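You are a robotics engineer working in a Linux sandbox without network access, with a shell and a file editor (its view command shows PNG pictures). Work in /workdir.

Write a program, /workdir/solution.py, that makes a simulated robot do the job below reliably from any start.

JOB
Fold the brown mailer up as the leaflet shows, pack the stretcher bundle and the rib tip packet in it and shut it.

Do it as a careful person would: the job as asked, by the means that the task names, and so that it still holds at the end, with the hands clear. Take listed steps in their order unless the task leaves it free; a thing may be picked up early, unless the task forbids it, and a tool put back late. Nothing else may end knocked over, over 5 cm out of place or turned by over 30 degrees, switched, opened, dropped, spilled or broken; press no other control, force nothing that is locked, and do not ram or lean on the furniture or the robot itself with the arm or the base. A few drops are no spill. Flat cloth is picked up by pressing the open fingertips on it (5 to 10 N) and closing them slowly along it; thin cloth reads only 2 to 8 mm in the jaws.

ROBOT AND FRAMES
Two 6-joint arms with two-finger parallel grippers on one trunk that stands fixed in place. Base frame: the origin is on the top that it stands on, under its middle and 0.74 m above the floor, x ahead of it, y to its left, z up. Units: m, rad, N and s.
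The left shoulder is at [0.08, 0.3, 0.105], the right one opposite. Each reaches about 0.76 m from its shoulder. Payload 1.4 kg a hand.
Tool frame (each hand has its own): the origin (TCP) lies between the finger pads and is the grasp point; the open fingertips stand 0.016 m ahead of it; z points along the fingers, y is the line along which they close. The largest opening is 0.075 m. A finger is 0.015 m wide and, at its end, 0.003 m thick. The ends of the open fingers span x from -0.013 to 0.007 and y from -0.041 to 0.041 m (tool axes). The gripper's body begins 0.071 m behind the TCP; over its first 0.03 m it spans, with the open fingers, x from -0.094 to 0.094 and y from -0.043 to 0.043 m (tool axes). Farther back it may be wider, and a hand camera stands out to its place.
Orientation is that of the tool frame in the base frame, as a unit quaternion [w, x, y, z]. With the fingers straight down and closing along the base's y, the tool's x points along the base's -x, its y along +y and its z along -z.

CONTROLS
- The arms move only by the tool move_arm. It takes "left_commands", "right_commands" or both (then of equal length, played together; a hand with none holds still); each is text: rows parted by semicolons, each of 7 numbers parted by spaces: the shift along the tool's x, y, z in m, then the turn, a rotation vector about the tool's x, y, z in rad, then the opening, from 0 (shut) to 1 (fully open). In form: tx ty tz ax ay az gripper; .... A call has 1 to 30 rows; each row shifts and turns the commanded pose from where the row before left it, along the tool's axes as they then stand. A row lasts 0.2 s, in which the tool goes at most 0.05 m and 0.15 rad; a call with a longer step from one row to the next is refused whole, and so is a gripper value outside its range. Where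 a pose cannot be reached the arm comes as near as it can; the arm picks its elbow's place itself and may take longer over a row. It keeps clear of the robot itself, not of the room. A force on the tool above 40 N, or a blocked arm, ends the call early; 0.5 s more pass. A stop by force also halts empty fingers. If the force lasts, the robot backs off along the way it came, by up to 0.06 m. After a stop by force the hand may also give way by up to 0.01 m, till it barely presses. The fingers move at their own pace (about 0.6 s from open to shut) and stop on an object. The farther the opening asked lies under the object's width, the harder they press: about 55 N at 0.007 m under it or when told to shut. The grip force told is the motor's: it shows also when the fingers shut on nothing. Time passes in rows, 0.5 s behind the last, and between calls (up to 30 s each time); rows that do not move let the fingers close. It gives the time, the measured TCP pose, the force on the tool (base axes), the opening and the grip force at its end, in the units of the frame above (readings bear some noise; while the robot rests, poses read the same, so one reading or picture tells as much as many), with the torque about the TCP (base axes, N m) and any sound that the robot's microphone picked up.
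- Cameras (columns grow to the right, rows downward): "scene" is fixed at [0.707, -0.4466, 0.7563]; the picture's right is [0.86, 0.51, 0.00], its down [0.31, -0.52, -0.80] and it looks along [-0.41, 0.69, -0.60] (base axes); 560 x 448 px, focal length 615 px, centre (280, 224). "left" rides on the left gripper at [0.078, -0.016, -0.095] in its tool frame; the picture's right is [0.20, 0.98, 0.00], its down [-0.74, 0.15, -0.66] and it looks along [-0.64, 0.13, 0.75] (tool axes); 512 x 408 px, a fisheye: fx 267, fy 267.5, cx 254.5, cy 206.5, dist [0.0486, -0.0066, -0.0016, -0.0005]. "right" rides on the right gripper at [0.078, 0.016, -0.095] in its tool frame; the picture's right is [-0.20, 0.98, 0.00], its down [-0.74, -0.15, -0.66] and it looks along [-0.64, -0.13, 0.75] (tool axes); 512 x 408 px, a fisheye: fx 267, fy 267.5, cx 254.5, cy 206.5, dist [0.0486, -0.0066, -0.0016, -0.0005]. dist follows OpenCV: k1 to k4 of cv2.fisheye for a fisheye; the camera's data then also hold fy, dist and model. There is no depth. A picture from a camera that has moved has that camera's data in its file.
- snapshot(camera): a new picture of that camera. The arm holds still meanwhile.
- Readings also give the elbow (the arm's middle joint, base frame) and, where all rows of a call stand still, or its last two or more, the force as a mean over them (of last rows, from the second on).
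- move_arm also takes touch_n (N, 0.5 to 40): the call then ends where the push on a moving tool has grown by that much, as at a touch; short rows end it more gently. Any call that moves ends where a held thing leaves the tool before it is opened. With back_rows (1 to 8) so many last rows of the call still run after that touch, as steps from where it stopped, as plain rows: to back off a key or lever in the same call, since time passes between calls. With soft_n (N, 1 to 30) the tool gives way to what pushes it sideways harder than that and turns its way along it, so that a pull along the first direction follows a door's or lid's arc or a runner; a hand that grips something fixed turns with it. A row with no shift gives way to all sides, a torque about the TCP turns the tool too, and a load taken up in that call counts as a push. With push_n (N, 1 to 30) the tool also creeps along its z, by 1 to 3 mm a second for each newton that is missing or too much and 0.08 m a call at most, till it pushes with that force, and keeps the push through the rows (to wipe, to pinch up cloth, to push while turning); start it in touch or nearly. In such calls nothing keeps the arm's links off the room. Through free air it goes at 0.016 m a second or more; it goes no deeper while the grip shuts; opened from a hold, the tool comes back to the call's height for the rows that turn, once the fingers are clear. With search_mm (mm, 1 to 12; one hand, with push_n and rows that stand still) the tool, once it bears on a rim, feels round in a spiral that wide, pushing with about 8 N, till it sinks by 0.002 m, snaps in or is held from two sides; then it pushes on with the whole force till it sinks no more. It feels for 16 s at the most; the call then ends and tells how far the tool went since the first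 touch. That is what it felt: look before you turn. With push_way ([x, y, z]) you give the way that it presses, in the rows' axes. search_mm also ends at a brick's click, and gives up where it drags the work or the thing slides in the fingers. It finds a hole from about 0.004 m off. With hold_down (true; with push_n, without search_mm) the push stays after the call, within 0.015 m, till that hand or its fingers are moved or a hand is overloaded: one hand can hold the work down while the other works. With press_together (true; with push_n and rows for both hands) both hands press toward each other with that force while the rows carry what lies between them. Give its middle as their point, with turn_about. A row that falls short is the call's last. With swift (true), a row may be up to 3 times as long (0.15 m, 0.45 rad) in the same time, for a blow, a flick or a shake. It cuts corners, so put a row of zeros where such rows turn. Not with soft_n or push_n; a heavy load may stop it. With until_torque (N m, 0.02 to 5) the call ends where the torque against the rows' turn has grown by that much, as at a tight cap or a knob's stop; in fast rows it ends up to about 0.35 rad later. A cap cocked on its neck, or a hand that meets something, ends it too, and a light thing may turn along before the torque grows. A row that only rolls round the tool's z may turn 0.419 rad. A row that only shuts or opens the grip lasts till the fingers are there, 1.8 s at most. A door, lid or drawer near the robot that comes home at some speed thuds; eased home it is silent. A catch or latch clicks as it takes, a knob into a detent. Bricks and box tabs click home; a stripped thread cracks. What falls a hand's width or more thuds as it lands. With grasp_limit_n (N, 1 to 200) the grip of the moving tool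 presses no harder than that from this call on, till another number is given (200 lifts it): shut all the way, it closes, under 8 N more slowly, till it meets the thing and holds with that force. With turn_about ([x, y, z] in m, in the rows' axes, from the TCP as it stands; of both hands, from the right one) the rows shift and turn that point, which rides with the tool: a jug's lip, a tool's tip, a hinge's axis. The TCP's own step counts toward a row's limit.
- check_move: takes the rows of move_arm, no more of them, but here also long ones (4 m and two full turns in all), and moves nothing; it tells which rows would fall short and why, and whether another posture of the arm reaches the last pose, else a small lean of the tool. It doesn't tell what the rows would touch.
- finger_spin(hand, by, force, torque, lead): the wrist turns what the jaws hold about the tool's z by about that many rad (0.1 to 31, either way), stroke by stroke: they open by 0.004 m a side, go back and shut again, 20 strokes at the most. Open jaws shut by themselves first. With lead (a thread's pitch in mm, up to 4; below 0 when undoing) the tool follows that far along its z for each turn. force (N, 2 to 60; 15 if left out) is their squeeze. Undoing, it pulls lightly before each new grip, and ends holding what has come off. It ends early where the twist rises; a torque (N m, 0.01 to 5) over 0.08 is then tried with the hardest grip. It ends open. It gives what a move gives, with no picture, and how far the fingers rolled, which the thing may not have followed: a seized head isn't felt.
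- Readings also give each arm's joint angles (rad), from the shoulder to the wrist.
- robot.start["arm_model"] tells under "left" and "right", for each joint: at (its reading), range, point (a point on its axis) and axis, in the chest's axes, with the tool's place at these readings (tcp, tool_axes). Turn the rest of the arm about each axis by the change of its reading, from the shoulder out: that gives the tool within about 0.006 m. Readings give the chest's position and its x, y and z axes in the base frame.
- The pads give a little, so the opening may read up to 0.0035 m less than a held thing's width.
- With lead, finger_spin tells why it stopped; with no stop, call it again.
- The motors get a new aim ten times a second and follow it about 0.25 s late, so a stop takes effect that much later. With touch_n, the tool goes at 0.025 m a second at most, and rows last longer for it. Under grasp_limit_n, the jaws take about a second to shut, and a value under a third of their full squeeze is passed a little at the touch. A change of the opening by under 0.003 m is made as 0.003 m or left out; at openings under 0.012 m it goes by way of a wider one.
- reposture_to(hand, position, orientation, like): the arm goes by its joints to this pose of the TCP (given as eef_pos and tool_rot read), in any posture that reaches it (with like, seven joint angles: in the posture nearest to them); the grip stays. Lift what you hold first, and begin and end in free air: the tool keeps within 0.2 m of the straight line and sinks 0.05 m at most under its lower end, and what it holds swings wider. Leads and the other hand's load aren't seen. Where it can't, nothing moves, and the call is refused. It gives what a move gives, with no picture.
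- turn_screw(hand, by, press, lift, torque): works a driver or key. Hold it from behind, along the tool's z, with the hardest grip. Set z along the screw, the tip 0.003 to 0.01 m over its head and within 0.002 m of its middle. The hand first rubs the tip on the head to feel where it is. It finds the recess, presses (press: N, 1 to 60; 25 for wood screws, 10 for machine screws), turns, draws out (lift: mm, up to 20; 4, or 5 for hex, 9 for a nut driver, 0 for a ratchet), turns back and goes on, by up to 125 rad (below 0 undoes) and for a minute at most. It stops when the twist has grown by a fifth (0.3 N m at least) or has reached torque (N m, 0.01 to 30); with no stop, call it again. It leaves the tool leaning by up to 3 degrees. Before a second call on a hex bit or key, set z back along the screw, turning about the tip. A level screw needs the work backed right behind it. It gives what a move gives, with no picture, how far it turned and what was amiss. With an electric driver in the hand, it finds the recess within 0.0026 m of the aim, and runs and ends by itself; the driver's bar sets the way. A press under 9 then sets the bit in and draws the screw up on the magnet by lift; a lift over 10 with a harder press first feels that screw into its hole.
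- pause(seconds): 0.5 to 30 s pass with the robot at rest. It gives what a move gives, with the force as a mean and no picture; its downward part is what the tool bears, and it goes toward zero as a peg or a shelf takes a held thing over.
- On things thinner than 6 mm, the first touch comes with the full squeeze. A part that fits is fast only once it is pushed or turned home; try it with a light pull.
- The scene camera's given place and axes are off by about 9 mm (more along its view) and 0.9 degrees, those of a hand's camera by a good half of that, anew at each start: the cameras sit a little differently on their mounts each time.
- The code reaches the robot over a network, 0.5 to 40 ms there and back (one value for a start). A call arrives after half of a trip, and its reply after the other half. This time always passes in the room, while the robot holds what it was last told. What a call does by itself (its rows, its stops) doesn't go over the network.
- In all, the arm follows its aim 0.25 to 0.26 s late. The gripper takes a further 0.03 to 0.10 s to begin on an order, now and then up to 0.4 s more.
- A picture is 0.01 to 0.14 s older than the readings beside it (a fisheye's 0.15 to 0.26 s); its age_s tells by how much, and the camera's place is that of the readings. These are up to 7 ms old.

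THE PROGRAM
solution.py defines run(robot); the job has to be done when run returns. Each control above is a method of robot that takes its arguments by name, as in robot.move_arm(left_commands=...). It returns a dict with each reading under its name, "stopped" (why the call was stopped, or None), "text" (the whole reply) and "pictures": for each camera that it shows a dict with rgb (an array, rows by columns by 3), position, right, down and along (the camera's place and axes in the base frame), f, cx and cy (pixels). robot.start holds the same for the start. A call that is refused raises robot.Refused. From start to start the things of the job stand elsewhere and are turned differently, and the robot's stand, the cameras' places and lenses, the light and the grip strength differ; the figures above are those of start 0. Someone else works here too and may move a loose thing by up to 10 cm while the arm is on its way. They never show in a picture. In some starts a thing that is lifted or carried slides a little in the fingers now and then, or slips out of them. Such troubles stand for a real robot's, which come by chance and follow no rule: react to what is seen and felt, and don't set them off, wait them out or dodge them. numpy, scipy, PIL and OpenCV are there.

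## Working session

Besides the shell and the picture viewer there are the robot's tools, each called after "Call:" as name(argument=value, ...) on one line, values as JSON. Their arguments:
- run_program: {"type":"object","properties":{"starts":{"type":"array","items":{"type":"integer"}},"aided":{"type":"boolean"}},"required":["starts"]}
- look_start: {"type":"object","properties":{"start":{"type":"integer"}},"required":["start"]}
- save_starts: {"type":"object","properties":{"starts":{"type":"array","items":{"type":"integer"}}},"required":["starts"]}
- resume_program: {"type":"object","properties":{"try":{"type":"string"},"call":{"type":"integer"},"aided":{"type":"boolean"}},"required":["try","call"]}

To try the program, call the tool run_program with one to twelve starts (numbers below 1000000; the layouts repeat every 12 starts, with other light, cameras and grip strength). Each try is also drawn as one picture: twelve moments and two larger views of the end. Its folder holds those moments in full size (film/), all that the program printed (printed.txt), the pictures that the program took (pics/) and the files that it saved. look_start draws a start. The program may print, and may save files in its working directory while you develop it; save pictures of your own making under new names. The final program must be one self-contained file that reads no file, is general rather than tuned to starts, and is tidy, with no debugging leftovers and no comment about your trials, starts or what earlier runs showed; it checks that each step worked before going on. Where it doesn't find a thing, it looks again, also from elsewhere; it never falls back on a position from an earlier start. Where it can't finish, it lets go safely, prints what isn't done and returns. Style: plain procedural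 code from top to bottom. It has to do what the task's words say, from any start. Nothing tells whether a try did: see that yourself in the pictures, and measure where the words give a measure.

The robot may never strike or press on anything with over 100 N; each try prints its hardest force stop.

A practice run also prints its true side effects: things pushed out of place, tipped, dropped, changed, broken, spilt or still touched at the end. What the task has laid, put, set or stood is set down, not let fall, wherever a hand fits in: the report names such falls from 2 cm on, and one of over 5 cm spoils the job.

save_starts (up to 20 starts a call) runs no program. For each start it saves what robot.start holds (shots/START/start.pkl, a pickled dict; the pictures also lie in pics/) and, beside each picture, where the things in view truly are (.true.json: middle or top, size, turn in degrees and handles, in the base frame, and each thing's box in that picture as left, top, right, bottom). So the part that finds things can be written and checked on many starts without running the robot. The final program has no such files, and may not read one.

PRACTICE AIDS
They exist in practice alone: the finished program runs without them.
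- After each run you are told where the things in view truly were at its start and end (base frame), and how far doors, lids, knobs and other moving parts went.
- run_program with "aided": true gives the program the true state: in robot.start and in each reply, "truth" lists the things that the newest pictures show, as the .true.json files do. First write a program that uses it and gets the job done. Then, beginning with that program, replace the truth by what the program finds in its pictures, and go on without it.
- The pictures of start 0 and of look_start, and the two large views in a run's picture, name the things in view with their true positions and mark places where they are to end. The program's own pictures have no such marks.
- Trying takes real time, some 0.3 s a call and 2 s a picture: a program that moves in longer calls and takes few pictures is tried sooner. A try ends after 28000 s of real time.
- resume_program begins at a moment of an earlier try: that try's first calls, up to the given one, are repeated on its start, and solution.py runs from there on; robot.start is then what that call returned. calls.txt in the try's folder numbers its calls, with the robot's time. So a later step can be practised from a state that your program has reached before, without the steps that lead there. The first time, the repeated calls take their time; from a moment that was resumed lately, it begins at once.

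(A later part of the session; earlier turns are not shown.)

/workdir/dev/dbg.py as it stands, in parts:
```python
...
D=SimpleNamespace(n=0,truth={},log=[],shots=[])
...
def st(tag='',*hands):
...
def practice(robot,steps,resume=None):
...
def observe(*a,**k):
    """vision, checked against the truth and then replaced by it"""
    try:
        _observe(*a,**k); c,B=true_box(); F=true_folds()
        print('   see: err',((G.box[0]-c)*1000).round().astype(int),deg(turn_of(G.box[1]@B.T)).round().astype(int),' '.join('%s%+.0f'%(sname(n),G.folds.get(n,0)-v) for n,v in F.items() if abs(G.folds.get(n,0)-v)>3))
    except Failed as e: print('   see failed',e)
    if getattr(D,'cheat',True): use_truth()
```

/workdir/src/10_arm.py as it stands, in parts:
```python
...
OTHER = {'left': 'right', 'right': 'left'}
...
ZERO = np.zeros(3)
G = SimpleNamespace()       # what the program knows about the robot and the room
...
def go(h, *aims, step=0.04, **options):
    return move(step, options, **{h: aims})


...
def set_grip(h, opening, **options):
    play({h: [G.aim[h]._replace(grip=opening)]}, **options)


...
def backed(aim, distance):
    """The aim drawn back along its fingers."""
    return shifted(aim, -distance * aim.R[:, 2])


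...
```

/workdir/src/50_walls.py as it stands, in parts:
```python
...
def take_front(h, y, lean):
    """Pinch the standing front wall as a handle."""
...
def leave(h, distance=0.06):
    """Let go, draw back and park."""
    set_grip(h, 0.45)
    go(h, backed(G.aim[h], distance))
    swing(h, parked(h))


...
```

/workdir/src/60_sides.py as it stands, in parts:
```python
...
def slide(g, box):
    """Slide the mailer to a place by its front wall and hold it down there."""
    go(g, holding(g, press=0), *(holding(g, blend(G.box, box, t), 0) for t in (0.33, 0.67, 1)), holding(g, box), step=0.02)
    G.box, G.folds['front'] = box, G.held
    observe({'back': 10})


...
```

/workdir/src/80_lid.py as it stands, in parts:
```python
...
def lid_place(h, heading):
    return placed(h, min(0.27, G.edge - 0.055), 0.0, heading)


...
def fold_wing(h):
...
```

```bash
cd /workdir && cat src/60_sides.py src/80_lid.py dev/dbg.py dev/mk
```

```text
# ---------------------------------------------------------------- the side walls

def pointing(heading, elevation, roll):
    """Tool axes with the fingers pointing down at `elevation` toward a heading, their broad side `roll` right of up."""
    z = V(cosd(elevation) * cosd(heading), cosd(elevation) * sind(heading), -sind(elevation))
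    right = V(sind(heading), -cosd(heading), 0)
    return frame(z, np.cross(cosd(roll) * np.cross(right, z) + sind(roll) * right, z))


def ear_way(h, wall):
    """The aims with which the shut fingertips push an ear round its crease, nearly flat against its wall."""
    s, height = (1, 28) if wall == 'front' else (-1, 23)
    R = pointing(78, 40, 0) if s > 0 else pointing(140, 54, -155)
    hinge = V(s * (54 + height / np.tan(rad(G.folds[wall]))), -97.3, height)
    aims = []
    for angle, radius in ((-26, 42), (0, 35), (30, 34), (60, 34), (90, 34), (115, 34), (140, 34), (158, 34), (172, 34)):
        out, ahead = V(-s * sind(angle), -cosd(angle), 0), V(-s * cosd(angle), sind(angle), 0)
        aims.append(on_box(h, hinge + radius * out - 4 * ahead, R, 0.0, 8.5 * spring(max(angle, 0)) * ahead, tip=TIP))
    return aims


def holding(g, box=None, press=8.0, angle=None):
    """The aim of the hand that holds the front wall upright."""
    return on_front(g, angle or G.held, -50, 35, press=press, box=box)


def slide(g, box):
    """Slide the mailer to a place by its front wall and hold it down there."""
    go(g, holding(g, press=0), *(holding(g, blend(G.box, box, t), 0) for t in (0.33, 0.67, 1)), holding(g, box), step=0.02)
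    G.box, G.folds['front'] = box, G.held
    observe({'back': 10})


def fold_ear(h, wall):
    way = ear_way(h, wall)
    clear = G.box[1] @ V(0, 0.07 * SIDE[h], 0.025)
    swing(h, shifted(way[0], clear))
    go(h, way[0], step=0.02)
    st('at ear', h)
    go(h, *way[1:5], step=0.01)
    st('ear', h)
    go(h, *way[5:], step=0.01)
    st('ear', h)
    square = way[4]._replace(force=ZERO)
    go(h, way[6]._replace(force=way[6].force / 2), square, shifted(square, clear), step=0.015)
    G.folds[h + ' ' + wall + ' ear'] = 85
    observe({h + ' ' + wall + ' ear': 15, 'back': 10})


# The inner fingertip's way round a side flap: its x, y and z and the opening (mm), the fingers' elevation and
# their tilt toward the front wall (degrees), and the push along y and z (N).
SCOOP = ((6, -245, 22, 0, 30, 0, 0, 0), (6, -197, 18, 0, 30, 0, 0, 0), (6, -180, 68, 0, 30, 0, 1, 1),
         (6, -160, 85, 20, 32, 0, 1, 1), (6, -145, 93, 42, 35, 0, 1, 0.5), (6, -128, 98, 62, 39, 0, 1.2, 0.5),
         (6, -100, 100, 62, 46, 0, 1.5, 0), (6, -76, 95, 62, 48, 0, 1.5, -1), (6, -64, 87, 56, 50, 0, 0.5, -1.5),
         (6, -62, 75, 50, 62, 0, 0.5, -2))
ROLL = ((8, -180, 88, 62, 68, 18, 0, 0), (8, -145, 90, 62, 64, 18, 0.5, 0), (8, -112, 100, 62, 56, 18, 1.2, 0),
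        (8, -76, 95, 62, 52, 18, 1.5, -1), (8, -64, 86, 55, 52, 18, 0.5, -1.5), (8, -62, 73, 48, 65, 18, 0.5, -2),
        (6, -62, 55, 43, 80, 16, 0.5, -3), (4, -64, 38, 40, 90, 12, 0, -2), (3, -68, 27, 35, 90, 10, 0, -1),
        (3, -81, 26, 22, 90, 10, 0, 0), (3, -96, 27, 0, 90, 10, 0, 0))


def roll_aim(h, x, y, z, opening, elevation, tilt, *push):
    R = Ry(rad(tilt)) @ pointing(np.interp(elevation, (40, 60), (85, 90)), elevation, 90)
    return on_box(h, (x, y, z), R, opening / 75, V(0, *push), tip=TIP + opening / 2000 * Y)


def raise_side(h):
    """Get under the side flap, stand the outer wall up and begin to curl the rest over."""
    g = OTHER[h]
    way = [roll_aim(h, *point) for point in SCOOP]
    swing(h, shifted(way[0], 0.05 * Z))
    go(g, holding(g, press=0), holding(g, rolled(h, G.box, 17, 141 if h == G.first else 101), 0.5), step=0.015)
    st('rolled', g)
    go(h, *way[:2], step=0.015)
    go(g, holding(g), step=0.015)
    st('level', h, g)
    go(h, *way[2:6], step=0.015)
    move(0.012, **{h: way[6:8], g: [holding(g, angle=84), holding(g, angle=88)]})
    st('up', h)
    go(h, *way[8:], step=0.012)
    st('curl', h)
    away = roll_aim(h, 6, -200, 100, 62, 50, 0, 0, 0)
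    go(h, *way[8:5:-1], away, step=0.015)
    swing(h, parked(h))
    G.folds.update({h + ' outer': 46, h + ' top': 32, h + ' inner': 4})
    observe({h + ' outer': 15, h + ' top': 15})


def tip_on_box(h):
    """Where the middle between the fingertips is in the mailer's frame (mm), written for the right hand."""
    (p, R), (c, B) = tool(h), G.box
    return for_hand(h, 1000 * B.T @ (p + R @ TIP - c), R)[0]


def seat_tabs(h):
    """Squeeze the inner wall upright and rub it down, so that its tabs catch. Gives the wall's place."""
    set_grip(h, 0)
    st('squeezed', h)
    wall, aim = tip_on_box(h)[1], G.aim[h]
    set_grip(h, 0, grasp_limit_n=13)
    go(h, aim._replace(force=-30 * Z), aim._replace(force=-30 * Z), step=0.005)
    st('rubbed', h)
    go(h, aim._replace(force=-8 * Z), step=0.01)
    set_grip(h, 10.6 / 75, grasp_limit_n=200)
    st('eased', h)
    set_grip(h, 0.3)
    st('opened', h)
    go(h, roll_aim(h, 6, wall + 12, 88, 24, 90, 10, 0, 0), step=0.02)
    return wall


def press_top(h, wall):
    """Press on the wall's top until the tabs click."""
    def on_top(y, z, push=0):
        return on_box(h, (8, y, z), pointing(90, 90, 30), 0.0, -push * Z, tip=TIP)

    y = wall + 0.5
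    go(h, on_top(y, 88), on_top(y, 74), step=0.02)
    y += wall + 0.5 - tip_on_box(h)[1]
    go(h, on_top(y, 74), on_top(y, 61), step=0.005)
    st('touch', h)
    G.heard = ''
    for push in (20, 28, 35):
        go(h, on_top(y, 63, push), on_top(y, 63, push), step=0.005)
        st('press', h)
        if 'click' in G.heard:
            break
    go(h, on_top(y, 63), on_top(y, 95), step=0.02)
    return 'click' in G.heard


def close_side(h):
    """Roll the inner wall over the ears and lock it."""
    way = [roll_aim(h, *point) for point in ROLL]
    swing(h, backed(way[0], 0.03))
    go(h, *way[:4], step=0.015)
    go(h, *way[4:], step=0.01)
    print(press_top(h, seat_tabs(h)))


def on_far_ear(h, angle, grip=None, press=0.0):
    """The aim that pinches the hand's own back ear from above, with the back wall at `angle`."""
    up, inward = V(-cosd(angle), 0, sind(angle)), V(sind(angle), 0, cosd(angle))
    R = frame(sind(39) * Y - cosd(39) * up, inward)
    return on_box(h, V(-54, -126, 1.5) + 44 * up, R, grip, -press * Z, np.cross(0.035 * Y - 0.042 * up, -press * Z))


def square_back():
    """Hold the back wall upright, so that its ear lets the first side wall click home."""
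    g = OTHER[G.first]
    box = placed(g, min(0.28, G.edge - 0.04), -0.035, 27)
    go(g, *(holding(g, blend(G.box, box, t), 0, 88) for t in (0, 0.25, 0.5, 0.75, 1)), step=0.02)
    G.box, G.folds['front'] = box, 81
    leave(g)
    observe({'back': 15, 'lid': 5})
    pinch = on_far_ear(g, G.folds['back'], 0.5)
    swing(g, backed(pinch, 0.06))
    go(g, pinch, step=0.015)
    st('at ear', g)
    set_grip(g, 0)
    go(g, *(on_far_ear(g, a, press=6) for a in np.linspace(G.folds['back'], 87, 4)), step=0.015)
    st('square', g)
    G.folds['back'] = 85
    observe({'back': 5})


def side_place(h, heading):
    return placed(h, min(0.26, G.edge - 0.08), 0.09 if h == G.first else 0.03, heading)


def hold_first():
    g = OTHER[G.first]
    take_front(g, -50, 35)
    G.held = 80
    slide(g, side_place(G.first, 10))
# ---------------------------------------------------------------- the lid

def on_lid(h, grip=None, press=0.0):
    """The aim that pinches the upright lid across its flat wing."""
    return on_box(h, (-54, -62, 116), pointing(90, 42, 180), grip, -press * Z, tip=TIP)


def by_front_finger(h, point, opening, R, push=ZERO):
    """The aim that puts the fingertip nearer to the front wall at a point (mm)."""
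    return on_box(h, point, R, opening / 75, push, tip=TIP + np.sign(R[0, 1]) * opening / 2000 * Y)


def tuck_way(h):
    """One finger pushes the tuck flap over, the other comes up behind the lid, and they press it flat."""
    aims = []
    for angle, opening in ((-30, 45), (0, 45), (25, 55), (50, 66), (75, 70), (100, 66), (120, 55), (140, 38), (160, 21), (176, 0)):
        out, ahead = V(sind(angle), 0, cosd(angle)), V(cosd(angle), 0, -sind(angle))
        push = 20 * spring(max(angle, 0)) * ahead * [angle < 130, 1, 1]
        aims.append(by_front_finger(h, V(-54, -35, 169.5) + 43 * out, opening, pointing(90, 52, 0), push))
    return aims


def wing_way(h):
    """The same for a wing."""
    aims = []
    for angle, opening in ((-28, 40), (0, 40), (25, 50), (50, 60), (75, 66), (100, 62), (120, 50), (140, 35), (160, 19), (175, 0)):
        out, ahead = V(sind(angle), -cosd(angle), 0), V(cosd(angle), sind(angle), 0)
        push = 12 * spring(max(angle, 0)) * ahead * [angle < 130, 1, 1]
        aims.append(by_front_finger(h, V(-54, -89.4, 114) + 40 * out - 3 * ahead, opening, pointing(90, 42, 180), push))
    return aims


def wedging(h, lid, tuck):
    """The aim with one fingertip on the lid and one on the tuck flap, each at its angle."""
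    up, down = V(sind(lid), 0, cosd(lid)), V(sind(lid + tuck), 0, cosd(lid + tuck))
    crease = V(-54, 0, 64.5) + 105 * up
    rear, front = crease - 36 * up - 1.5 * np.cross(Y, up), crease + 36 * down - 1.5 * np.cross(Y, down)
    R = Ry(rad(lid + tuck / 2 - 90)) @ pointing(90, 58, 0)
    return by_front_finger(h, front, np.linalg.norm(front - rear), R)


def lid_place(h, heading):
    return placed(h, min(0.27, G.edge - 0.055), 0.0, heading)


def fold_tuck(h):
    g = OTHER[h]
    pinch = on_lid(g, 0.45)
    swing(g, backed(pinch, 0.085))
    go(g, pinch, step=0.02)
    set_grip(g, 0)
    go(g, on_lid(g, press=8))
    st('lid held', g)
    way = tuck_way(h)
    swing(h, shifted(way[0], 0.055 * Z))
    go(h, way[0], step=0.02)
    follow(h, way[1:7])
    go(h, *way[7:], step=0.006)
    st('flat', h, g)
    go(h, *(aim._replace(force=aim.force / 4) for aim in way[-2:3:-1]), backed(way[4]._replace(force=ZERO), 0.03), step=0.015)
    swing(h, parked(h))
    leave(g, 0.085)
    G.folds['tuck'] = 92
    observe({'tuck': 10, 'lid': 10})


def fold_wing(h):
    way = wing_way(h)
    clear = G.box[1] @ V(0, 0.045 * SIDE[h], 0.005)
    swing(h, shifted(way[0], clear))
    go(h, way[0], step=0.02)
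    st('behind', h)
    go(h, *way[1:4], step=0.01)
    st('wing', h)
    go(h, *way[4:7], step=0.01)
    st('wing', h)
    go(h, *way[7:], step=0.006)
    st('flat', h)
    go(h, *(aim._replace(force=aim.force / 4) for aim in way[-2:3:-1]), shifted(way[4]._replace(force=ZERO), clear), step=0.015)
    swing(h, parked(h))
    G.folds[h + ' wing'] = 92
    observe({h + ' wing': 10, 'lid': 10})
# ---- practice wrapper (never in the final program)
import pickle, traceback
D=SimpleNamespace(n=0,truth={},log=[],shots=[])
SHORT={'front':'fw','back':'bw','lid':'l','tuck':'lt','front ear':'fe','back ear':'be','outer':'ow','top':'wt','inner':'iw','wing':'lw'}
LONG={'front':'front wall','back':'back wall','lid':'lid','tuck':'tuck flap','front ear':'front ear','back ear':'back ear','outer':'outer wall','top':'wall top','inner':'inner wall','wing':'lid wing'}
def tname(k):
    s,_,r=k.partition(' ')
    return 'brown mailer '+(OTHER[s]+' '+LONG[r] if s in SIDE else LONG.get(k,''))
def sname(k):
    s,_,r=k.partition(' '); return s[0].upper()+SHORT[r] if s in SIDE else SHORT[k]
def note(r):
    for t in r.get('truth') or []: D.truth[t['name']]=dict(t,n=D.n)
def strip(r): return {k:v for k,v in r.items() if k not in('pictures',)}
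class Spy:
    def __init__(s,r): s.r=r; s.start=r.start; s.Refused=r.Refused; note(r.start)
    def __getattr__(s,name):
        def f(**k):
            D.n+=1; r=getattr(s.r,name)(**k); note(r)
            if name=='snapshot':
                c=k['camera']; D.shots.append(dict(n=D.n,name=c,camera=r['pictures'][c],truth=dict(D.truth),state=state(),tag=getattr(D,'tag','')))
            else:
                D.log.append(dict(n=D.n,name=name,r=strip(r),command=dict(getattr(G,'command',{})),truth=dict(D.truth)))
                for kk,v in r.items():
                    if v and ('reach' in kk or kk=='stopped' or 'sound' in kk or 'heard' in kk): print('  !',D.n,kk,str(v)[:160])
            return r
        return f
def state(): return pickle.loads(pickle.dumps({k:(strip(v) if k=='reply' else {h:tuple(a) for h,a in v.items()} if k=='aim' else v) for k,v in G.__dict__.items() if k!='robot'}))
def true_box():
    m=D.truth['brown mailer']; R=Rz(rad(m['yaw']-90)); A=[];B=[]
    for k in ('front','back','lid','tuck','left outer','right outer','left top','right top','left inner','right inner'):
        t=D.truth.get(tname(k))
        if t and t.get('n')==m.get('n'): A.append(t['axis']); B.append(PANELS[k].axis)
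    if m['tilt']>0 and len(A)>1 and np.linalg.matrix_rank(np.array(B))>1: R=Rotation.align_vectors(A,B)[0].as_matrix()
    p=V(*m['centre'])-R@V(0,0,0.0015)+getattr(G,'dbg_shift',0)
    if m['centre'][2]<0.0025: p[2]=0
    return p,R
def true_folds(): return {k:D.truth[tname(k)]['now'] for k in PANELS if k!='bottom' and tname(k) in D.truth}
def use_truth(): G.box=true_box(); G.folds=true_folds()
def st(tag='',*hands):
    s='%d %s'%(D.n,tag)
    if D.truth:
        c,B=true_box(); s+=' box %d,%d,%d th %.0f'%(*(1000*c).round(),heading_of(B))+(' pitch %.0f roll %.0f'%(-deg(B[2,0]),deg(B[2,1])) if B[2,2]<0.9998 else '')+' |'
        s+=' '.join('%s=%.0f%s'%(sname(k),a,'?'*(D.truth[tname(k)].get('n',0)<D.n)) for k,a in true_folds().items() if abs(a)>1.5 and not any(k.startswith(q) and 'wing' not in k for q in getattr(D,'quiet',())))
    for h in hands:
        p,R=tool(h); c,B=true_box() if D.truth else G.box; a=G.aim[h]
        s+=' | %s tip %s err %s %.0fdeg w%.1f'%(h[0],(B.T@(p+R@TIP-c)*1000).round().astype(int),(B.T@(p-a.p)*1000).round().astype(int),deg(np.linalg.norm(turn_of(R@a.R.T))),1000*width(h))
    print(s)
def info():
    chk(); G.dbg_shift=(G.box[0]-true_box()[0])*[1,1,0]; print('edge',round(G.edge,3),G.first,[deg(G.offset[h]).round(1).tolist() for h in SIDE])
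def chk():
    c,B=true_box(); print('   est err mm',((G.box[0]-c)*1000).round(1),'deg',deg(turn_of(G.box[1]@B.T)).round(1))
def practice(robot,steps,resume=None):
    robot=Spy(robot)
    try:
        if resume:
            s=pickle.load(open('/workdir/runs/%s.pkl'%resume,'rb')); D.n=s.pop('n'); D.truth={**s.pop('truth'),**D.truth}; G.heard=''; G.__dict__.update(s); G.robot=robot
            G.aim={h:Aim(*a) for h,a in G.aim.items()}
        else: wake(robot)
        for step in steps:
            D.tag=getattr(step,'__name__',''); step()
            pickle.dump(dict(state(),n=D.n,truth=D.truth),open('s%d.pkl'%D.n,'wb')); st('== '+D.tag+' done')
    except Exception: print(traceback.format_exc()[-700:]); st('FAILED','left','right')
    finally: pickle.dump(dict(log=D.log,shots=D.shots),open('log.pkl','wb'))

_observe=observe
def observe(*a,**k):
    """vision, checked against the truth and then replaced by it"""
    try:
        _observe(*a,**k); c,B=true_box(); F=true_folds()
        print('   see: err',((G.box[0]-c)*1000).round().astype(int),deg(turn_of(G.box[1]@B.T)).round().astype(int),' '.join('%s%+.0f'%(sname(n),G.folds.get(n,0)-v) for n,v in F.items() if abs(G.folds.get(n,0)-v)>3))
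    except Failed as e: print('   see failed',e)
    if getattr(D,'cheat',True): use_truth()
#!/bin/bash
# practice build: src + dbg + experiment file
cd /workdir; cat src/[1-8]*.py dev/dbg.py "$@" > solution.py; python3 -m py_compile solution.py
```

```bash
cd /workdir && cat src/30_see.py; cat dev/x1.py; echo ------; tail -60 runs/048_start5/solution.py | sed -n '/^def ears2/,$p'; echo -----;  tail -40 runs/049_start5/solution.py | sed -n '/^def lock2/,$p'; cat dev/w7.py; cat dev/geo2.py; cat dev/N.py
```

```text
# ---------------------------------------------------------------- seeing

def project(view, points):
    """Pixel places of points in the base frame."""
    cam = view.camera
    x, y, z = np.moveaxis((points - view.p) @ view.R, -1, 0)
    if 'dist' not in cam:
        z = np.maximum(z, 1e-3)
        return np.stack([cam['cx'] + cam['f'] * x / z, cam['cy'] + cam['f'] * y / z], -1)
    r = np.hypot(x, y) + 1e-12
    angle = np.arctan2(r, z)
    bent = angle * np.polyval([*cam['dist'][::-1], 1], np.minimum(angle, 1.45) ** 2) + 10 * (angle > 1.45)
    return np.stack([cam['cx'] + cam['f'] * bent * x / r, cam['cy'] + cam['fy'] * bent * y / r], -1)


def sample(image, pixels):
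    pixels = pixels.astype(np.float32)
    return cv2.remap(image, pixels[..., 0], pixels[..., 1], cv2.INTER_LINEAR, borderValue=0)


def view_of(camera, pose=None):
    """A picture with its camera's place; without a pose, the one that the robot tells."""
    p, R = pose or (np.array(camera['position']), np.column_stack([camera['right'], camera['down'], camera['along']]))
    return SimpleNamespace(camera=camera, p=p, R=R, rgb=cv2.GaussianBlur(camera['rgb'].astype(np.float32), (0, 0), 0.7))


def look(name):
    camera = G.robot.snapshot(camera=name)['pictures'][name]
    if name == 'scene':
        return view_of(camera, G.scene)
    (p, R), (shift, turn) = tool(name), G.mount[name]
    return view_of(camera, (p + R @ shift, R @ turn))


def redness(rgb):
    """Above zero for card, below for the green table."""
    return (rgb[..., 0] - rgb[..., 1]) / (rgb.sum(-1) + 30)


def from_above(view, height=0.0, cell=0.0025):
    """The picture redrawn as a map of a level plane, and each of its cells' places."""
    x, y = np.meshgrid(np.arange(-0.2, 0.65, cell), np.arange(-0.8, 0.85, cell), indexing='ij')
    points = np.stack([x, y, np.full_like(x, height)], -1)
    return sample(view.rgb, project(view, points)), points


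FINGER_RIM = np.array([(7, 15, -33), (7, 6.6, -14), (7, 3.7, 1), (7, 2.4, 9), (6, 1.9, 14.5), (5, 1.2, 15.9),
                       (4, 0.3, 15.6), (-4, 0, 15.3), (-9.5, 0, 11), (-13, 0, 6.8), (-21, 0, -3), (-30, 0, -15.5)]) / 1000


def find_mount(h, camera):
    """Where a hand's camera sits in its tool frame, from the outline of the open fingers."""
    view = view_of(camera)
    p, R = read_pose(h)
    p0, R0 = view.p, view.R = R.T @ (view.p - p), R.T @ view.R
    light = view.rgb.max(2) + 15
    points, ahead, sides = [], [], []
    for s in (-1, 1):
        rim = FINGER_RIM * [1, s, 1] + [0, s * width(h) / 2, 0]
        for a, b in zip(rim[:-1], rim[1:]):
            n = int(np.clip(np.linalg.norm(b - a) / 0.003, 2, 5))
            points += [a + (b - a) * (i + 0.5) / n for i in range(n)]
            ahead += [1e-4 * unit(b - a)] * n
            sides += [[s]] * n
    points = np.array(points)
    out = unit(project(view, points + ahead) - project(view, points))[:, ::-1] * [-1, 1] * sides
    grid = np.arange(-0.012, 0.0121, 0.001)
    shifts = np.stack(np.meshgrid(grid, grid, 1.5 * grid[::3]), -1).reshape(-1, 3) @ R0.T
    pixels = project(view, points - shifts[:, None])
    contrast = np.log((sample(light, pixels + 2 * out) + 1) / (sample(light, pixels - 2 * out) + 1))
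    change = np.r_[shifts[np.clip(contrast, -0.1, 0.35).mean(1).argmax()], ZERO]

    def seen(change):
        view.p, view.R = p0 + change[:3], turned(change[3:]) @ R0
        return project(view, points)

    for span in (4, 3, 2, 2):
        pixels, steps = seen(change), np.arange(-span - 1, span + 1.01, 0.25)
        profile = sample(light, pixels[:, None] + steps[:, None] * out[:, None])
        rise = profile[:, 8:] - profile[:, :-8]
        edge, clear = pixels + steps[4:-4][rise.argmax(1), None] * out, rise.max(1) > 8
        change = least_squares(lambda c: np.r_[softened(((seen(c) - edge) * out).sum(1)[clear], 0.7),
                                               c[:3] / 0.005, c[3:] / 0.003], change, x_scale=0.001).x
    seen(change)
    return view.p, view.R


def softened(errors, scale):
    """Errors whose squares grow only slowly beyond `scale`."""
    return np.sign(errors) * scale * np.sqrt(np.log1p((errors / scale) ** 2))


def find_table_edge(view):
    rgb, points = from_above(view)
    green = (redness(rgb) < -0.04) & (rgb[..., 1] > rgb[..., 2])
    rows = np.nonzero(green.sum(1) > 15)[0]
    if not len(rows):
        raise Failed('the table is not in view')
    return points[rows.max(), 0, 0]


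def search_blank(view, headings=range(0, 360, 3), near=None):
    """The flat blank's pose, to a few mm, and how well it fits (1 at best)."""
    cell = 0.005
    rgb, points = from_above(view, cell=cell)
    red = redness(rgb)
    score = cv2.copyMakeBorder((red > 0.03).astype(np.float32) - (red < -0.03), 64, 64, 64, 64, cv2.BORDER_CONSTANT)
    best = (-2, None)
    for heading in headings:
        shape = np.zeros((129, 129), np.uint8)
        for panel in PANELS.values():
            corners = (panel.outline @ Rz(rad(heading))[:2, :2].T / cell + 64)[:, ::-1]
            cv2.fillPoly(shape, [np.round(corners * 16).astype(np.int32)], 1, shift=4)
        pattern = 2.0 * shape - cv2.dilate(shape, np.ones((11, 11), np.uint8))
        fits = cv2.matchTemplate(score, pattern.astype(np.float32), cv2.TM_CCORR) / np.abs(pattern).sum()
        if near is not None:
            fits[np.linalg.norm(points - near, axis=-1) > 0.08] = -1
        if fits.max() > best[0]:
            best = fits.max(), (points[np.unravel_index(fits.argmax(), fits.shape)], Rz(rad(heading)))
    return best[1], best[0]


def rim_in_room(poses, index):
    p, R = (np.array(column)[RIM_PANEL[index]] for column in zip(*poses.values()))
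    return np.einsum('nij,nj->ni', R, RIM_POINT[index]) + p, np.einsum('nij,nj->ni', R, RIM_OUT[index]), R[:, :, 2]


def trace_outline(view, poses, span):
    """Where the mailer's outline against the table shows, within `span` pixels of where it is expected.

    Gives the rim points' numbers, their steps to the card's corner, the pixels found and the ways outward."""
    points, out, normal = rim_in_room(poses, slice(None))
    away = unit(np.cross(np.cross(normal, out), points - view.p))
    away *= np.sign((away * out).sum(1))[:, None]
    corner = np.sign((away * normal).sum(1))[:, None] * normal * CARD / 2
    points = points + corner
    free = np.ones(len(points), bool)
    for gap in (0.001, 0.005):
        free &= first_hit(poses, view.p, unit(points + gap * away - view.p))[0] < 0
    index = np.nonzero(free)[0]
    points, away = points[index], away[index]
    pixels = project(view, points)
    along = unit(project(view, points + 0.001 * np.cross(away, unit(points - view.p))) - pixels)
    across = along[:, ::-1] * [-1, 1]
    across *= np.sign(((project(view, points + 0.001 * away) - pixels) * across).sum(1))[:, None]
    steps = np.arange(-span - 3, span + 3.01, 0.5)
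    profile = sample(view.rgb, pixels[:, None] + steps[:, None] * across[:, None])
    red, light = redness(profile), np.log(profile[..., 0] + 10)
    drop = (light[:, 4:-8] - light[:, 8:-4]) * ((red[:, :-12] > 0.03) & (red[:, 12:] < -0.03))
    peak = drop.argmax(1)
    good = (drop.max(1) > 0.15) & (peak > 0) & (peak < drop.shape[1] - 1)
    a, b, c = (drop[good, peak[good] + k] for k in (-1, 0, 1))
    offset = steps[6:-6][peak[good]] + 0.5 * np.clip(0.5 * (a - c) / (a - 2 * b + c - 1e-9), -0.5, 0.5)
    return index[good], corner[index[good]], pixels[good] + offset[:, None] * across[good], across[good]


def hangs_on(name, hinge):
    return name is not None and (name == hinge or hangs_on(PANELS[name].parent, hinge))


ON_TABLE = V(0.03, 0.03, 0.001, 0.004, 0.004, 0.2)      # how far a pose may be off: m and rad
ANYWHERE = V(0.02, 0.02, 0.02, 0.08, 0.08, 0.08)


def fit_mailer(views, box, folds, doubt=ON_TABLE, loose={}, spans=(16, 10, 6, 4, 3)):
    """Refine the mailer's pose, and the folds named in `loose` (with their doubt in degrees), on its outline."""
    prior = np.diag(9 / np.r_[doubt, rad(list(loose.values()))] ** 2)
    swings = np.array([[hangs_on(name, hinge) for hinge in loose] for name in PANELS], float)
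    change = np.zeros(len(prior))

    def state():
        return ((box[0] + change[:3], turned(change[3:6]) @ box[1]),
                {**folds, **{name: folds.get(name, 0) + deg(a) for name, a in zip(loose, change[6:])}})

    for span in spans:
        traces = [trace_outline(view, panel_poses(*state()), span) for view in views]
        for _ in range(3):
            poses, slopes, errors = panel_poses(*state()), [], []
            for view, (index, corner, edge, across) in zip(views, traces):
                points = rim_in_room(poses, index)[0] + corner
                pixels = project(view, points)
                slope = np.column_stack([((project(view, points + 1e-5 * e) - pixels) * across).sum(1) / 1e-5
                                         for e in np.eye(3)])
                columns = [slope, np.cross(points - poses['bottom'][0], slope)]
                for k, name in enumerate(loose):
                    p, R = poses[name]
                    motion = np.cross(R @ PANELS[name].axis, points - p - R @ PANELS[name].point)
                    columns.append(((slope * motion).sum(1) * swings[RIM_PANEL[index], k])[:, None])
                slopes.append(np.hstack(columns))
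                errors.append(((pixels - edge) * across).sum(1))
            slopes, errors = np.vstack(slopes), np.concatenate(errors)
            weighed = slopes.T / (1 + (errors / max(0.7, span / 4)) ** 2)
            change -= np.linalg.solve(weighed @ slopes + prior, weighed @ errors + prior @ change)
    box, folds = state()
    return SimpleNamespace(box=box, folds=folds, support=int((np.abs(errors) < 1.2).sum()), traced=len(errors),
                           spread=np.linalg.inv(weighed @ slopes + prior))


def observe(loose={}, doubt=ON_TABLE, cameras=('scene',)):
    """Bring the mailer's pose and folds up to date."""
    found = fit_mailer([look(name) for name in cameras], G.box, G.folds, doubt, loose)
    if found.support < 50:
        raise Failed('the mailer is not where it should be')
    G.box, G.folds = found.box, found.folds


def find_blank(view, doubt=ON_TABLE):
    box, quality = search_blank(view)
    found = fit_mailer([view], box, {}, doubt, spans=(8, 6, 4, 3, 2))
    if quality < 0.35 or found.support < 60:
        raise Failed('the flat mailer is not in view')
    return found.box


def tuck(): fold_tuck('right'); look('scene')
def run(robot): practice(robot,[tuck],'050_start5/s255')
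D.quiet=['right','left']
------
def ears2():
    h, g = OTHER[G.first], G.first
    swing(g, parked(g))
    leave(h)
    observe({'back': 15, 'front': 10})
    take_front(g, -50, 35)
    G.held = 89
    slide(g, side_place(h, 15))
    fold_ear(h, 'front')
    fold_ear(h, 'back')
    swing(h, parked(h))
def side2():
    h, g = OTHER[G.first], G.first
    slide(g, side_place(h, 15))
    way = [roll_aim(h, *point) for point in SCOOP[:7]]
    roll = [roll_aim(h, *point) for point in ROLL]
    swing(h, shifted(way[0], 0.04 * Z))
    go(g, holding(g, press=0), holding(g, rolled(h, G.box, 17, 101), 0.5), step=0.015)
    st('rolled', g)
    go(h, *way[:2], step=0.015)
    go(g, holding(g), step=0.015)
    st('level', h, g)
    go(h, *way[2:6], step=0.015)
    st('up', h)
    go(h, *roll[2:4], step=0.012)
    st('over', h)
    go(h, *roll[4:], step=0.01)
    st('rolled in', h)
    look('scene')
def lock2():
    h, g = OTHER[G.first], G.first
    print(press_top(h, seat_tabs(h)))
    look('left')
def run(robot): practice(robot,[ears2,side2],'045_start5/s193')
D.quiet=['right']
-----
def lock2():
    h, g = OTHER[G.first], G.first
    leave(g)
    print(press_top(h, seat_tabs(h)))
    look('left')
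    swing(h, parked(h))
    look('scene')
def run(robot): practice(robot,[lock2],'048_start5/s226')
D.quiet=['right']
from geo2 import *
W=World()
h='right'; g='left'; G.first='right'; G.edge=0.295; W.edge=0.3
F0={'front':90,'back':90}
for s in SIDE: F0.update({s+' front ear':90,s+' back ear':90,s+' outer':90,s+' top':85,s+' inner':95})
G.folds=F0
if __name__=='__main__':
  for x in (0.24,0.27,0.30):
    for y in (0,0.04,0.08):
        out=[]
        for th in (-10,0,10,20):
            G.box=placed(h,x,y,th); T=tuck_way(h); Wh=wing_way(h); Wg=wing_way(g); C=[wedging(h,L,112) for L in (0,30,50,68)]
            out.append('th%d hold%d t%d wh%d wg%d c%d'%(th,1000*min(room(g,on_lid(g)),room(g,backed(on_lid(g),0.09))),1000*min(room(h,a) for a in T),1000*min(room(h,a) for a in Wh),1000*min(room(g,a) for a in Wg),1000*min(room(h,a) for a in C)))
        print(x,y,' | '.join(out))
from N import *
import mujoco
from scipy.spatial import ConvexHull
Rot=Rotation
def frames(h,q):
    s=SIDE[h]; P,A,p,R=links(h,q); R1=Rz(-s*q[0]); R2=R1@Ry(q[1]); R3=R2@Ry(q[2]); R4=R3@Ry(q[3])
    return [(P[1],R2),(P[2],R3),(P[3],R4),(P[4],R4),(p,R)]
def box_pts(x,y,z): return np.array([(a,b,c) for a in x for b in y for c in z],float)
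def cyl_pts(ax,c,r,l0,l1,n=10):
    a=np.arange(n)*2*np.pi/n; e=np.eye(3); u,v=e[(ax+1)%3],e[(ax+2)%3]
    return np.vstack([np.array(c)+l*e[ax]+r*(np.cos(a)[:,None]*u+np.sin(a)[:,None]*v) for l in (l0,l1)])
def finger_parts(sg,w):
    def slab(prof):
        th=lambda z:np.interp(z,[-0.071,-0.058,-0.014,0.016],[0.023,0.023,0.0066,0.002])
        return np.array([(x,sg*(w/2+t),z) for x,z in prof for t in (0,th(z))])
    return [slab([(0.007,0.0155),(-0.004,0.0155),(-0.013,0.007),(-0.029,-0.014),(0.007,-0.014)]),
            slab([(0.007,-0.014),(-0.029,-0.014),(-0.06,-0.04),(-0.06,-0.071),(0.007,-0.071),(0.007,-0.058)]),
            slab([(-0.06,-0.04),(-0.094,-0.052),(-0.094,-0.071),(-0.06,-0.071)])]
def arm_parts(h,q,g):
    s=SIDE[h]; F=frames(h,q); out=[('base',cyl_pts(2,(0.06,0.3*s,0),0.036,0,0.07))]
    def add(n,i,P): out.append((n,P@F[i][1].T+F[i][0]))
    add('sh',0,cyl_pts(1,(0,0,0),0.036,-0.035,0.035))
    add('upper',0,box_pts((-0.028,0.028),(-0.028,0.028),(0.02,0.25)))
    add('elbow',1,cyl_pts(1,(0,0,0),0.036,-0.035,0.035))
    add('elbow',1,np.vstack([box_pts((-0.03,0.03),(-0.03,0.03),(0,)),box_pts((-0.085,-0.035),(-0.03,0.03),(0.03,0.07))]))
    add('fore',1,box_pts((-0.085,-0.035),(-0.025,0.025),(0.05,0.22)))
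    add('j4',2,cyl_pts(1,(0,0,0),0.031,-0.034,0.034))
    add('l4',2,np.vstack([box_pts((-0.028,0.028),(-0.034,0.034),(0,)),box_pts((-0.05,0.0),(-0.03,0.03),(0.04,))]))
    add('j5',2,cyl_pts(0,(0,0,WRIST),0.031,-0.098,-0.035))
    add('j6',4,cyl_pts(2,(-0.044,0,0),0.031,-0.2,-0.095))
    add('plate',4,box_pts((-0.094,0.009),(-0.043,0.043),(-0.1,-0.071)))
    add('cam',4,box_pts((0.072,0.097),(-0.016*s-0.011,-0.016*s+0.011),(-0.117,-0.093)))
    add('stick',4,np.vstack([box_pts((0.075,),(-0.016*s-0.005,-0.016*s+0.005),(-0.11,-0.1)),box_pts((-0.015,),(-0.005,0.005),(-0.118,-0.108))]))
    for sg in (1,-1):
        for i,P in enumerate(finger_parts(sg,g*0.075)): add('f%d%s'%(i,'+' if sg>0 else '-'),4,P)
    return out
Q0=V(0,0.4,1.3,1.4,np.pi/2,0)
def panel_pts(k):
    poly=PANELS[k].outline; return np.vstack([np.column_stack([poly,np.full(len(poly),z)]) for z in (0,CARD)])
class World:
    def __init__(s):
        s.parts=[(h[0].upper()+'.'+n,P) for h in SIDE for n,P in arm_parts(h,Q0,0)]+[(k,panel_pts(k)) for k in PANELS]
        s.parts+=[('trunk',cyl_pts(2,(0,0,0),0.048,0,0.075)),('pole',cyl_pts(2,(0,0,0),0.022,0.07,0.8))]
        x='<mujoco><asset>'+''.join('<mesh name="m%d" vertex="%s"/>'%(i,' '.join(map(str,(P-P.mean(0)).ravel()))) for i,(n,P) in enumerate(s.parts))+'</asset><worldbody>'
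        x+=''.join('<body mocap="true"><geom type="mesh" mesh="m%d"/></body>'%i for i in range(len(s.parts)))+'</worldbody></mujoco>'
        s.m=mujoco.MjModel.from_xml_string(x); s.d=mujoco.MjData(s.m); s.names=[n for n,_ in s.parts]
        s.na=len(arm_parts('left',Q0,0)); s.cur=[P for _,P in s.parts]; s.rad=np.array([np.linalg.norm(P-P.mean(0),axis=1).max() for P in s.cur])
        s.pinv=[np.linalg.pinv(P-P.mean(0)) for P in s.cur]; s.edge=0.33
    def set(s,q,g,box,ang):
        F=panel_poses(box,ang)
        s.cur=[P for h in SIDE for _,P in arm_parts(h,q[h],g[h])]+[panel_pts(k)@F[k][1].T+F[k][0] for k in PANELS]+[P for _,P in s.parts[-2:]]
        s.cen=np.array([P.mean(0) for P in s.cur]); Rs=np.array([(pi@(P-m)).T for pi,P,m in zip(s.pinv,s.cur,s.cen)])
        s.d.mocap_pos[:]=s.cen; s.d.mocap_quat[:]=Rot.from_matrix(Rs).as_quat()[:,[3,0,1,2]]; mujoco.mj_kinematics(s.m,s.d)
    def pairs(s,A,B,lim):
        out=[]; A=np.array(A);B=np.array(B)
        near=np.linalg.norm(s.cen[A][:,None]-s.cen[B][None],axis=2)-s.rad[A][:,None]-s.rad[B][None]<lim
        for i,j in zip(*np.nonzero(near)):
            d=mujoco.mj_geomDistance(s.m,s.d,int(A[i]),int(B[j]),lim,None)
            if d<lim: out.append((round(d*1000),s.names[A[i]],s.names[B[j]]))
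        return sorted(out)
    def arm(s,h): o=0 if h=='left' else s.na; return list(range(o,o+s.na))
    def armarm(s,lim=0.06): return s.pairs(s.arm('left'),s.arm('right'),lim)
    def armself(s,h,lim=0.04): a=s.arm(h); return s.pairs(a[6:],a[:3]+[len(s.names)-2,len(s.names)-1],lim)+s.pairs(a[9:],a[3:5],lim)
    def armbox(s,h,lim=0.01): return s.pairs(s.arm(h)[1:],range(2*s.na,2*s.na+len(PANELS)),lim)
    def armtable(s,h):
        return sorted((round(P[P[:,0]<s.edge,2].min()*1000),s.names[i]) for i in s.arm(h)[1:] for P in [s.cur[i]] if (P[:,0]<s.edge).any())
    def draw(s,az,el,c=(0.25,0,0.08),size=420,span=0.6,label=''):
        f=V(np.cos(rad(az))*np.cos(rad(el)),np.sin(rad(az))*np.cos(rad(el)),-np.sin(rad(el))); r=unit(np.cross(f,V(0,0,1))); d=np.cross(f,r); M=np.column_stack([r,d,f])
        im=np.full((size,size,3),255,np.uint8); Z=np.full((size,size),1e9); k=size/span
        tb=box_pts((-0.2,s.edge),(-0.45,0.75),(-0.02,-0.0005))
        for n,P in list(zip(s.names,s.cur))+[('table',tb)]:
            col=V(*((90,110,200) if n[:2]=='L.' else (200,100,100) if n[:2]=='R.' else (120,170,120) if n=='table' else (130,130,130) if n in('trunk','pole') else (215,170,100)))
            X=(P-c)@M*k+[size/2,size/2,0]; H=ConvexHull(X)
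            for t,e in zip(H.simplices,H.equations):
                if e[2]>=-1e-3: continue
                T=X[t]; x0,y0=np.clip(np.floor(T[:,:2].min(0)).astype(int),0,size); x1,y1=np.clip(np.ceil(T[:,:2].max(0)).astype(int)+1,0,size)
                if x1<=x0 or y1<=y0: continue
                m=np.zeros((y1-y0,x1-x0),np.uint8); cv2.fillConvexPoly(m,((T[:,:2]-[x0,y0])*16).astype(np.int32),1,8,4)
                yy,xx=np.mgrid[y0:y1,x0:x1]; z=np.clip(-(e[0]*xx+e[1]*yy+e[3])/e[2],T[:,2].min(),T[:,2].max()); w=(m>0)&(z<Z[y0:y1,x0:x1])
                Z[y0:y1,x0:x1][w]=z[w]; im[y0:y1,x0:x1][w]=np.clip(col*(0.65+0.45*np.dot(e[:3],unit(V(-0.4,-0.5,-0.75)))),0,255)
        im[np.abs(cv2.Laplacian(np.minimum(Z,1e4),-1))>4]//=2
        cv2.putText(im,label,(4,14),0,0.45,(0,0,0),1); return im
    def pose(s,aims,box,folds,grips=None):
        A={h:aims.get(h,parked(h)) for h in SIDE}
        s.set({h:ik(h,A[h].p,A[h].R)[0] for h in SIDE},{h:(A[h].grip or 0) for h in SIDE},box,folds); return s
    def report(s,h,skip=(),lim=0.012):
        seen={}
        for d,a,b in s.armbox(h,lim):
            if b not in skip: seen.setdefault(b,'%s/%s %d'%(a[2:],sname(b) if b!='bottom' else 'base',d))
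        t=s.armtable(h)[0]
        return ' '.join(seen.values())+(' table %s %d'%(t[1][2:],t[0]) if t[0]<12 else '')
def jm(h,a):
    q,m=ik(h,a.p,a.R); d=np.minimum(q-JOINT_LOW,JOINT_HIGH-q); return 'J%d:%d/r%d'%(d.argmin()+1,deg(m),1000*room(h,a))
import glob,json,pickle
for _f in sorted(glob.glob('/workdir/src/[1-8]*.py'))+['/workdir/dev/dbg.py']: exec(compile(open(_f).read(),_f,'exec'))
def load(run): return pickle.load(open('/workdir/runs/%s/log.pkl'%run,'rb'))
def restore(s):
    G.__dict__.update(s['state']); G.aim={h:Aim(*a) for h,a in G.aim.items()}; D.truth=s['truth']; n=s['name']
    if n=='scene': return view_of(s['camera'],G.scene)
    (p,R),(sh,t)=tool(n),G.mount[n]; return view_of(s['camera'],(p+R@sh,R@t))
def overlay(view,box,folds,scale=1,col=(255,0,255),im=None):
    if im is None: im=cv2.resize(view.camera['rgb'],None,fx=scale,fy=scale,interpolation=cv2.INTER_CUBIC)
    for k,(p,R) in panel_poses(box,folds).items():
        o=PANELS[k].outline; pts=np.vstack([np.linspace(a,b,12) for a,b in zip(o,np.roll(o,-1,0))])
        uv=(project(view,np.column_stack([pts,np.full(len(pts),CARD/2)])@R.T+p)+0.5)*scale-0.5
        for a,b in zip(uv[:-1],uv[1:]):
            if max(np.abs(a).max(),np.abs(b).max())<700*scale: cv2.line(im,tuple((a*16).astype(int)),tuple((b*16).astype(int)),col,1,cv2.LINE_AA,4)
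    return im
def sheet(ims,cols,path='/workdir/pics/m.png',size=None):
    H,W=size or ims[0].shape[:2]; ims=[cv2.resize(i,(W,H),interpolation=cv2.INTER_AREA) for i in ims]
    ims=ims+[ims[0]*0+255]*(-len(ims)%cols); cv2.imwrite(path,np.vstack([np.hstack(ims[i:i+cols]) for i in range(0,len(ims),cols)])[...,::-1])
```

View /workdir/start0/pics/000_scene.png

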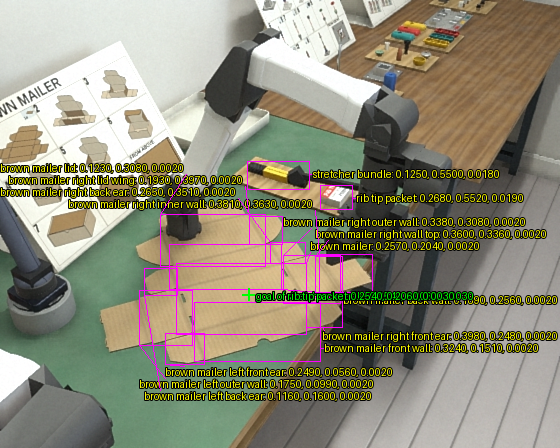

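```bash
cd /workdir && python3 - <<'E'
import re
p='src/50_walls.py'; s=open(p).read()
s=s.replace('''    """Let go, draw back and park."""
    set_grip(h, 0.45)
    go(h, backed(G.aim[h], distance))
''','''    """Stop pressing, let go, draw back and park."""
    slack = G.aim[h]._replace(force=ZERO, torque=ZERO)
    go(h, slack, slack, slack._replace(grip=0.45))
    go(h, slack, backed(slack, distance), step=0.025)
''')
open(p,'w').write(s)
E
cat > dev/x1.py <<'E'
def wings():
    G.held=90
    observe({'front':10})
    for h in ('left','right'):
        g=OTHER[h]
        take_front(g,-50,35); slide(g,lid_place(h,20)); fold_wing(h); leave(g); observe({'front':10}); st('left',g)
def run(robot): practice(robot,[wings],'051_start5/s275')
D.quiet=['right','left']
E
dev/mk dev/x1.py; grep -n "^275\|^ *275" runs/051_start5/calls.txt
```

```text
275:275 565.1 s snapshot
```

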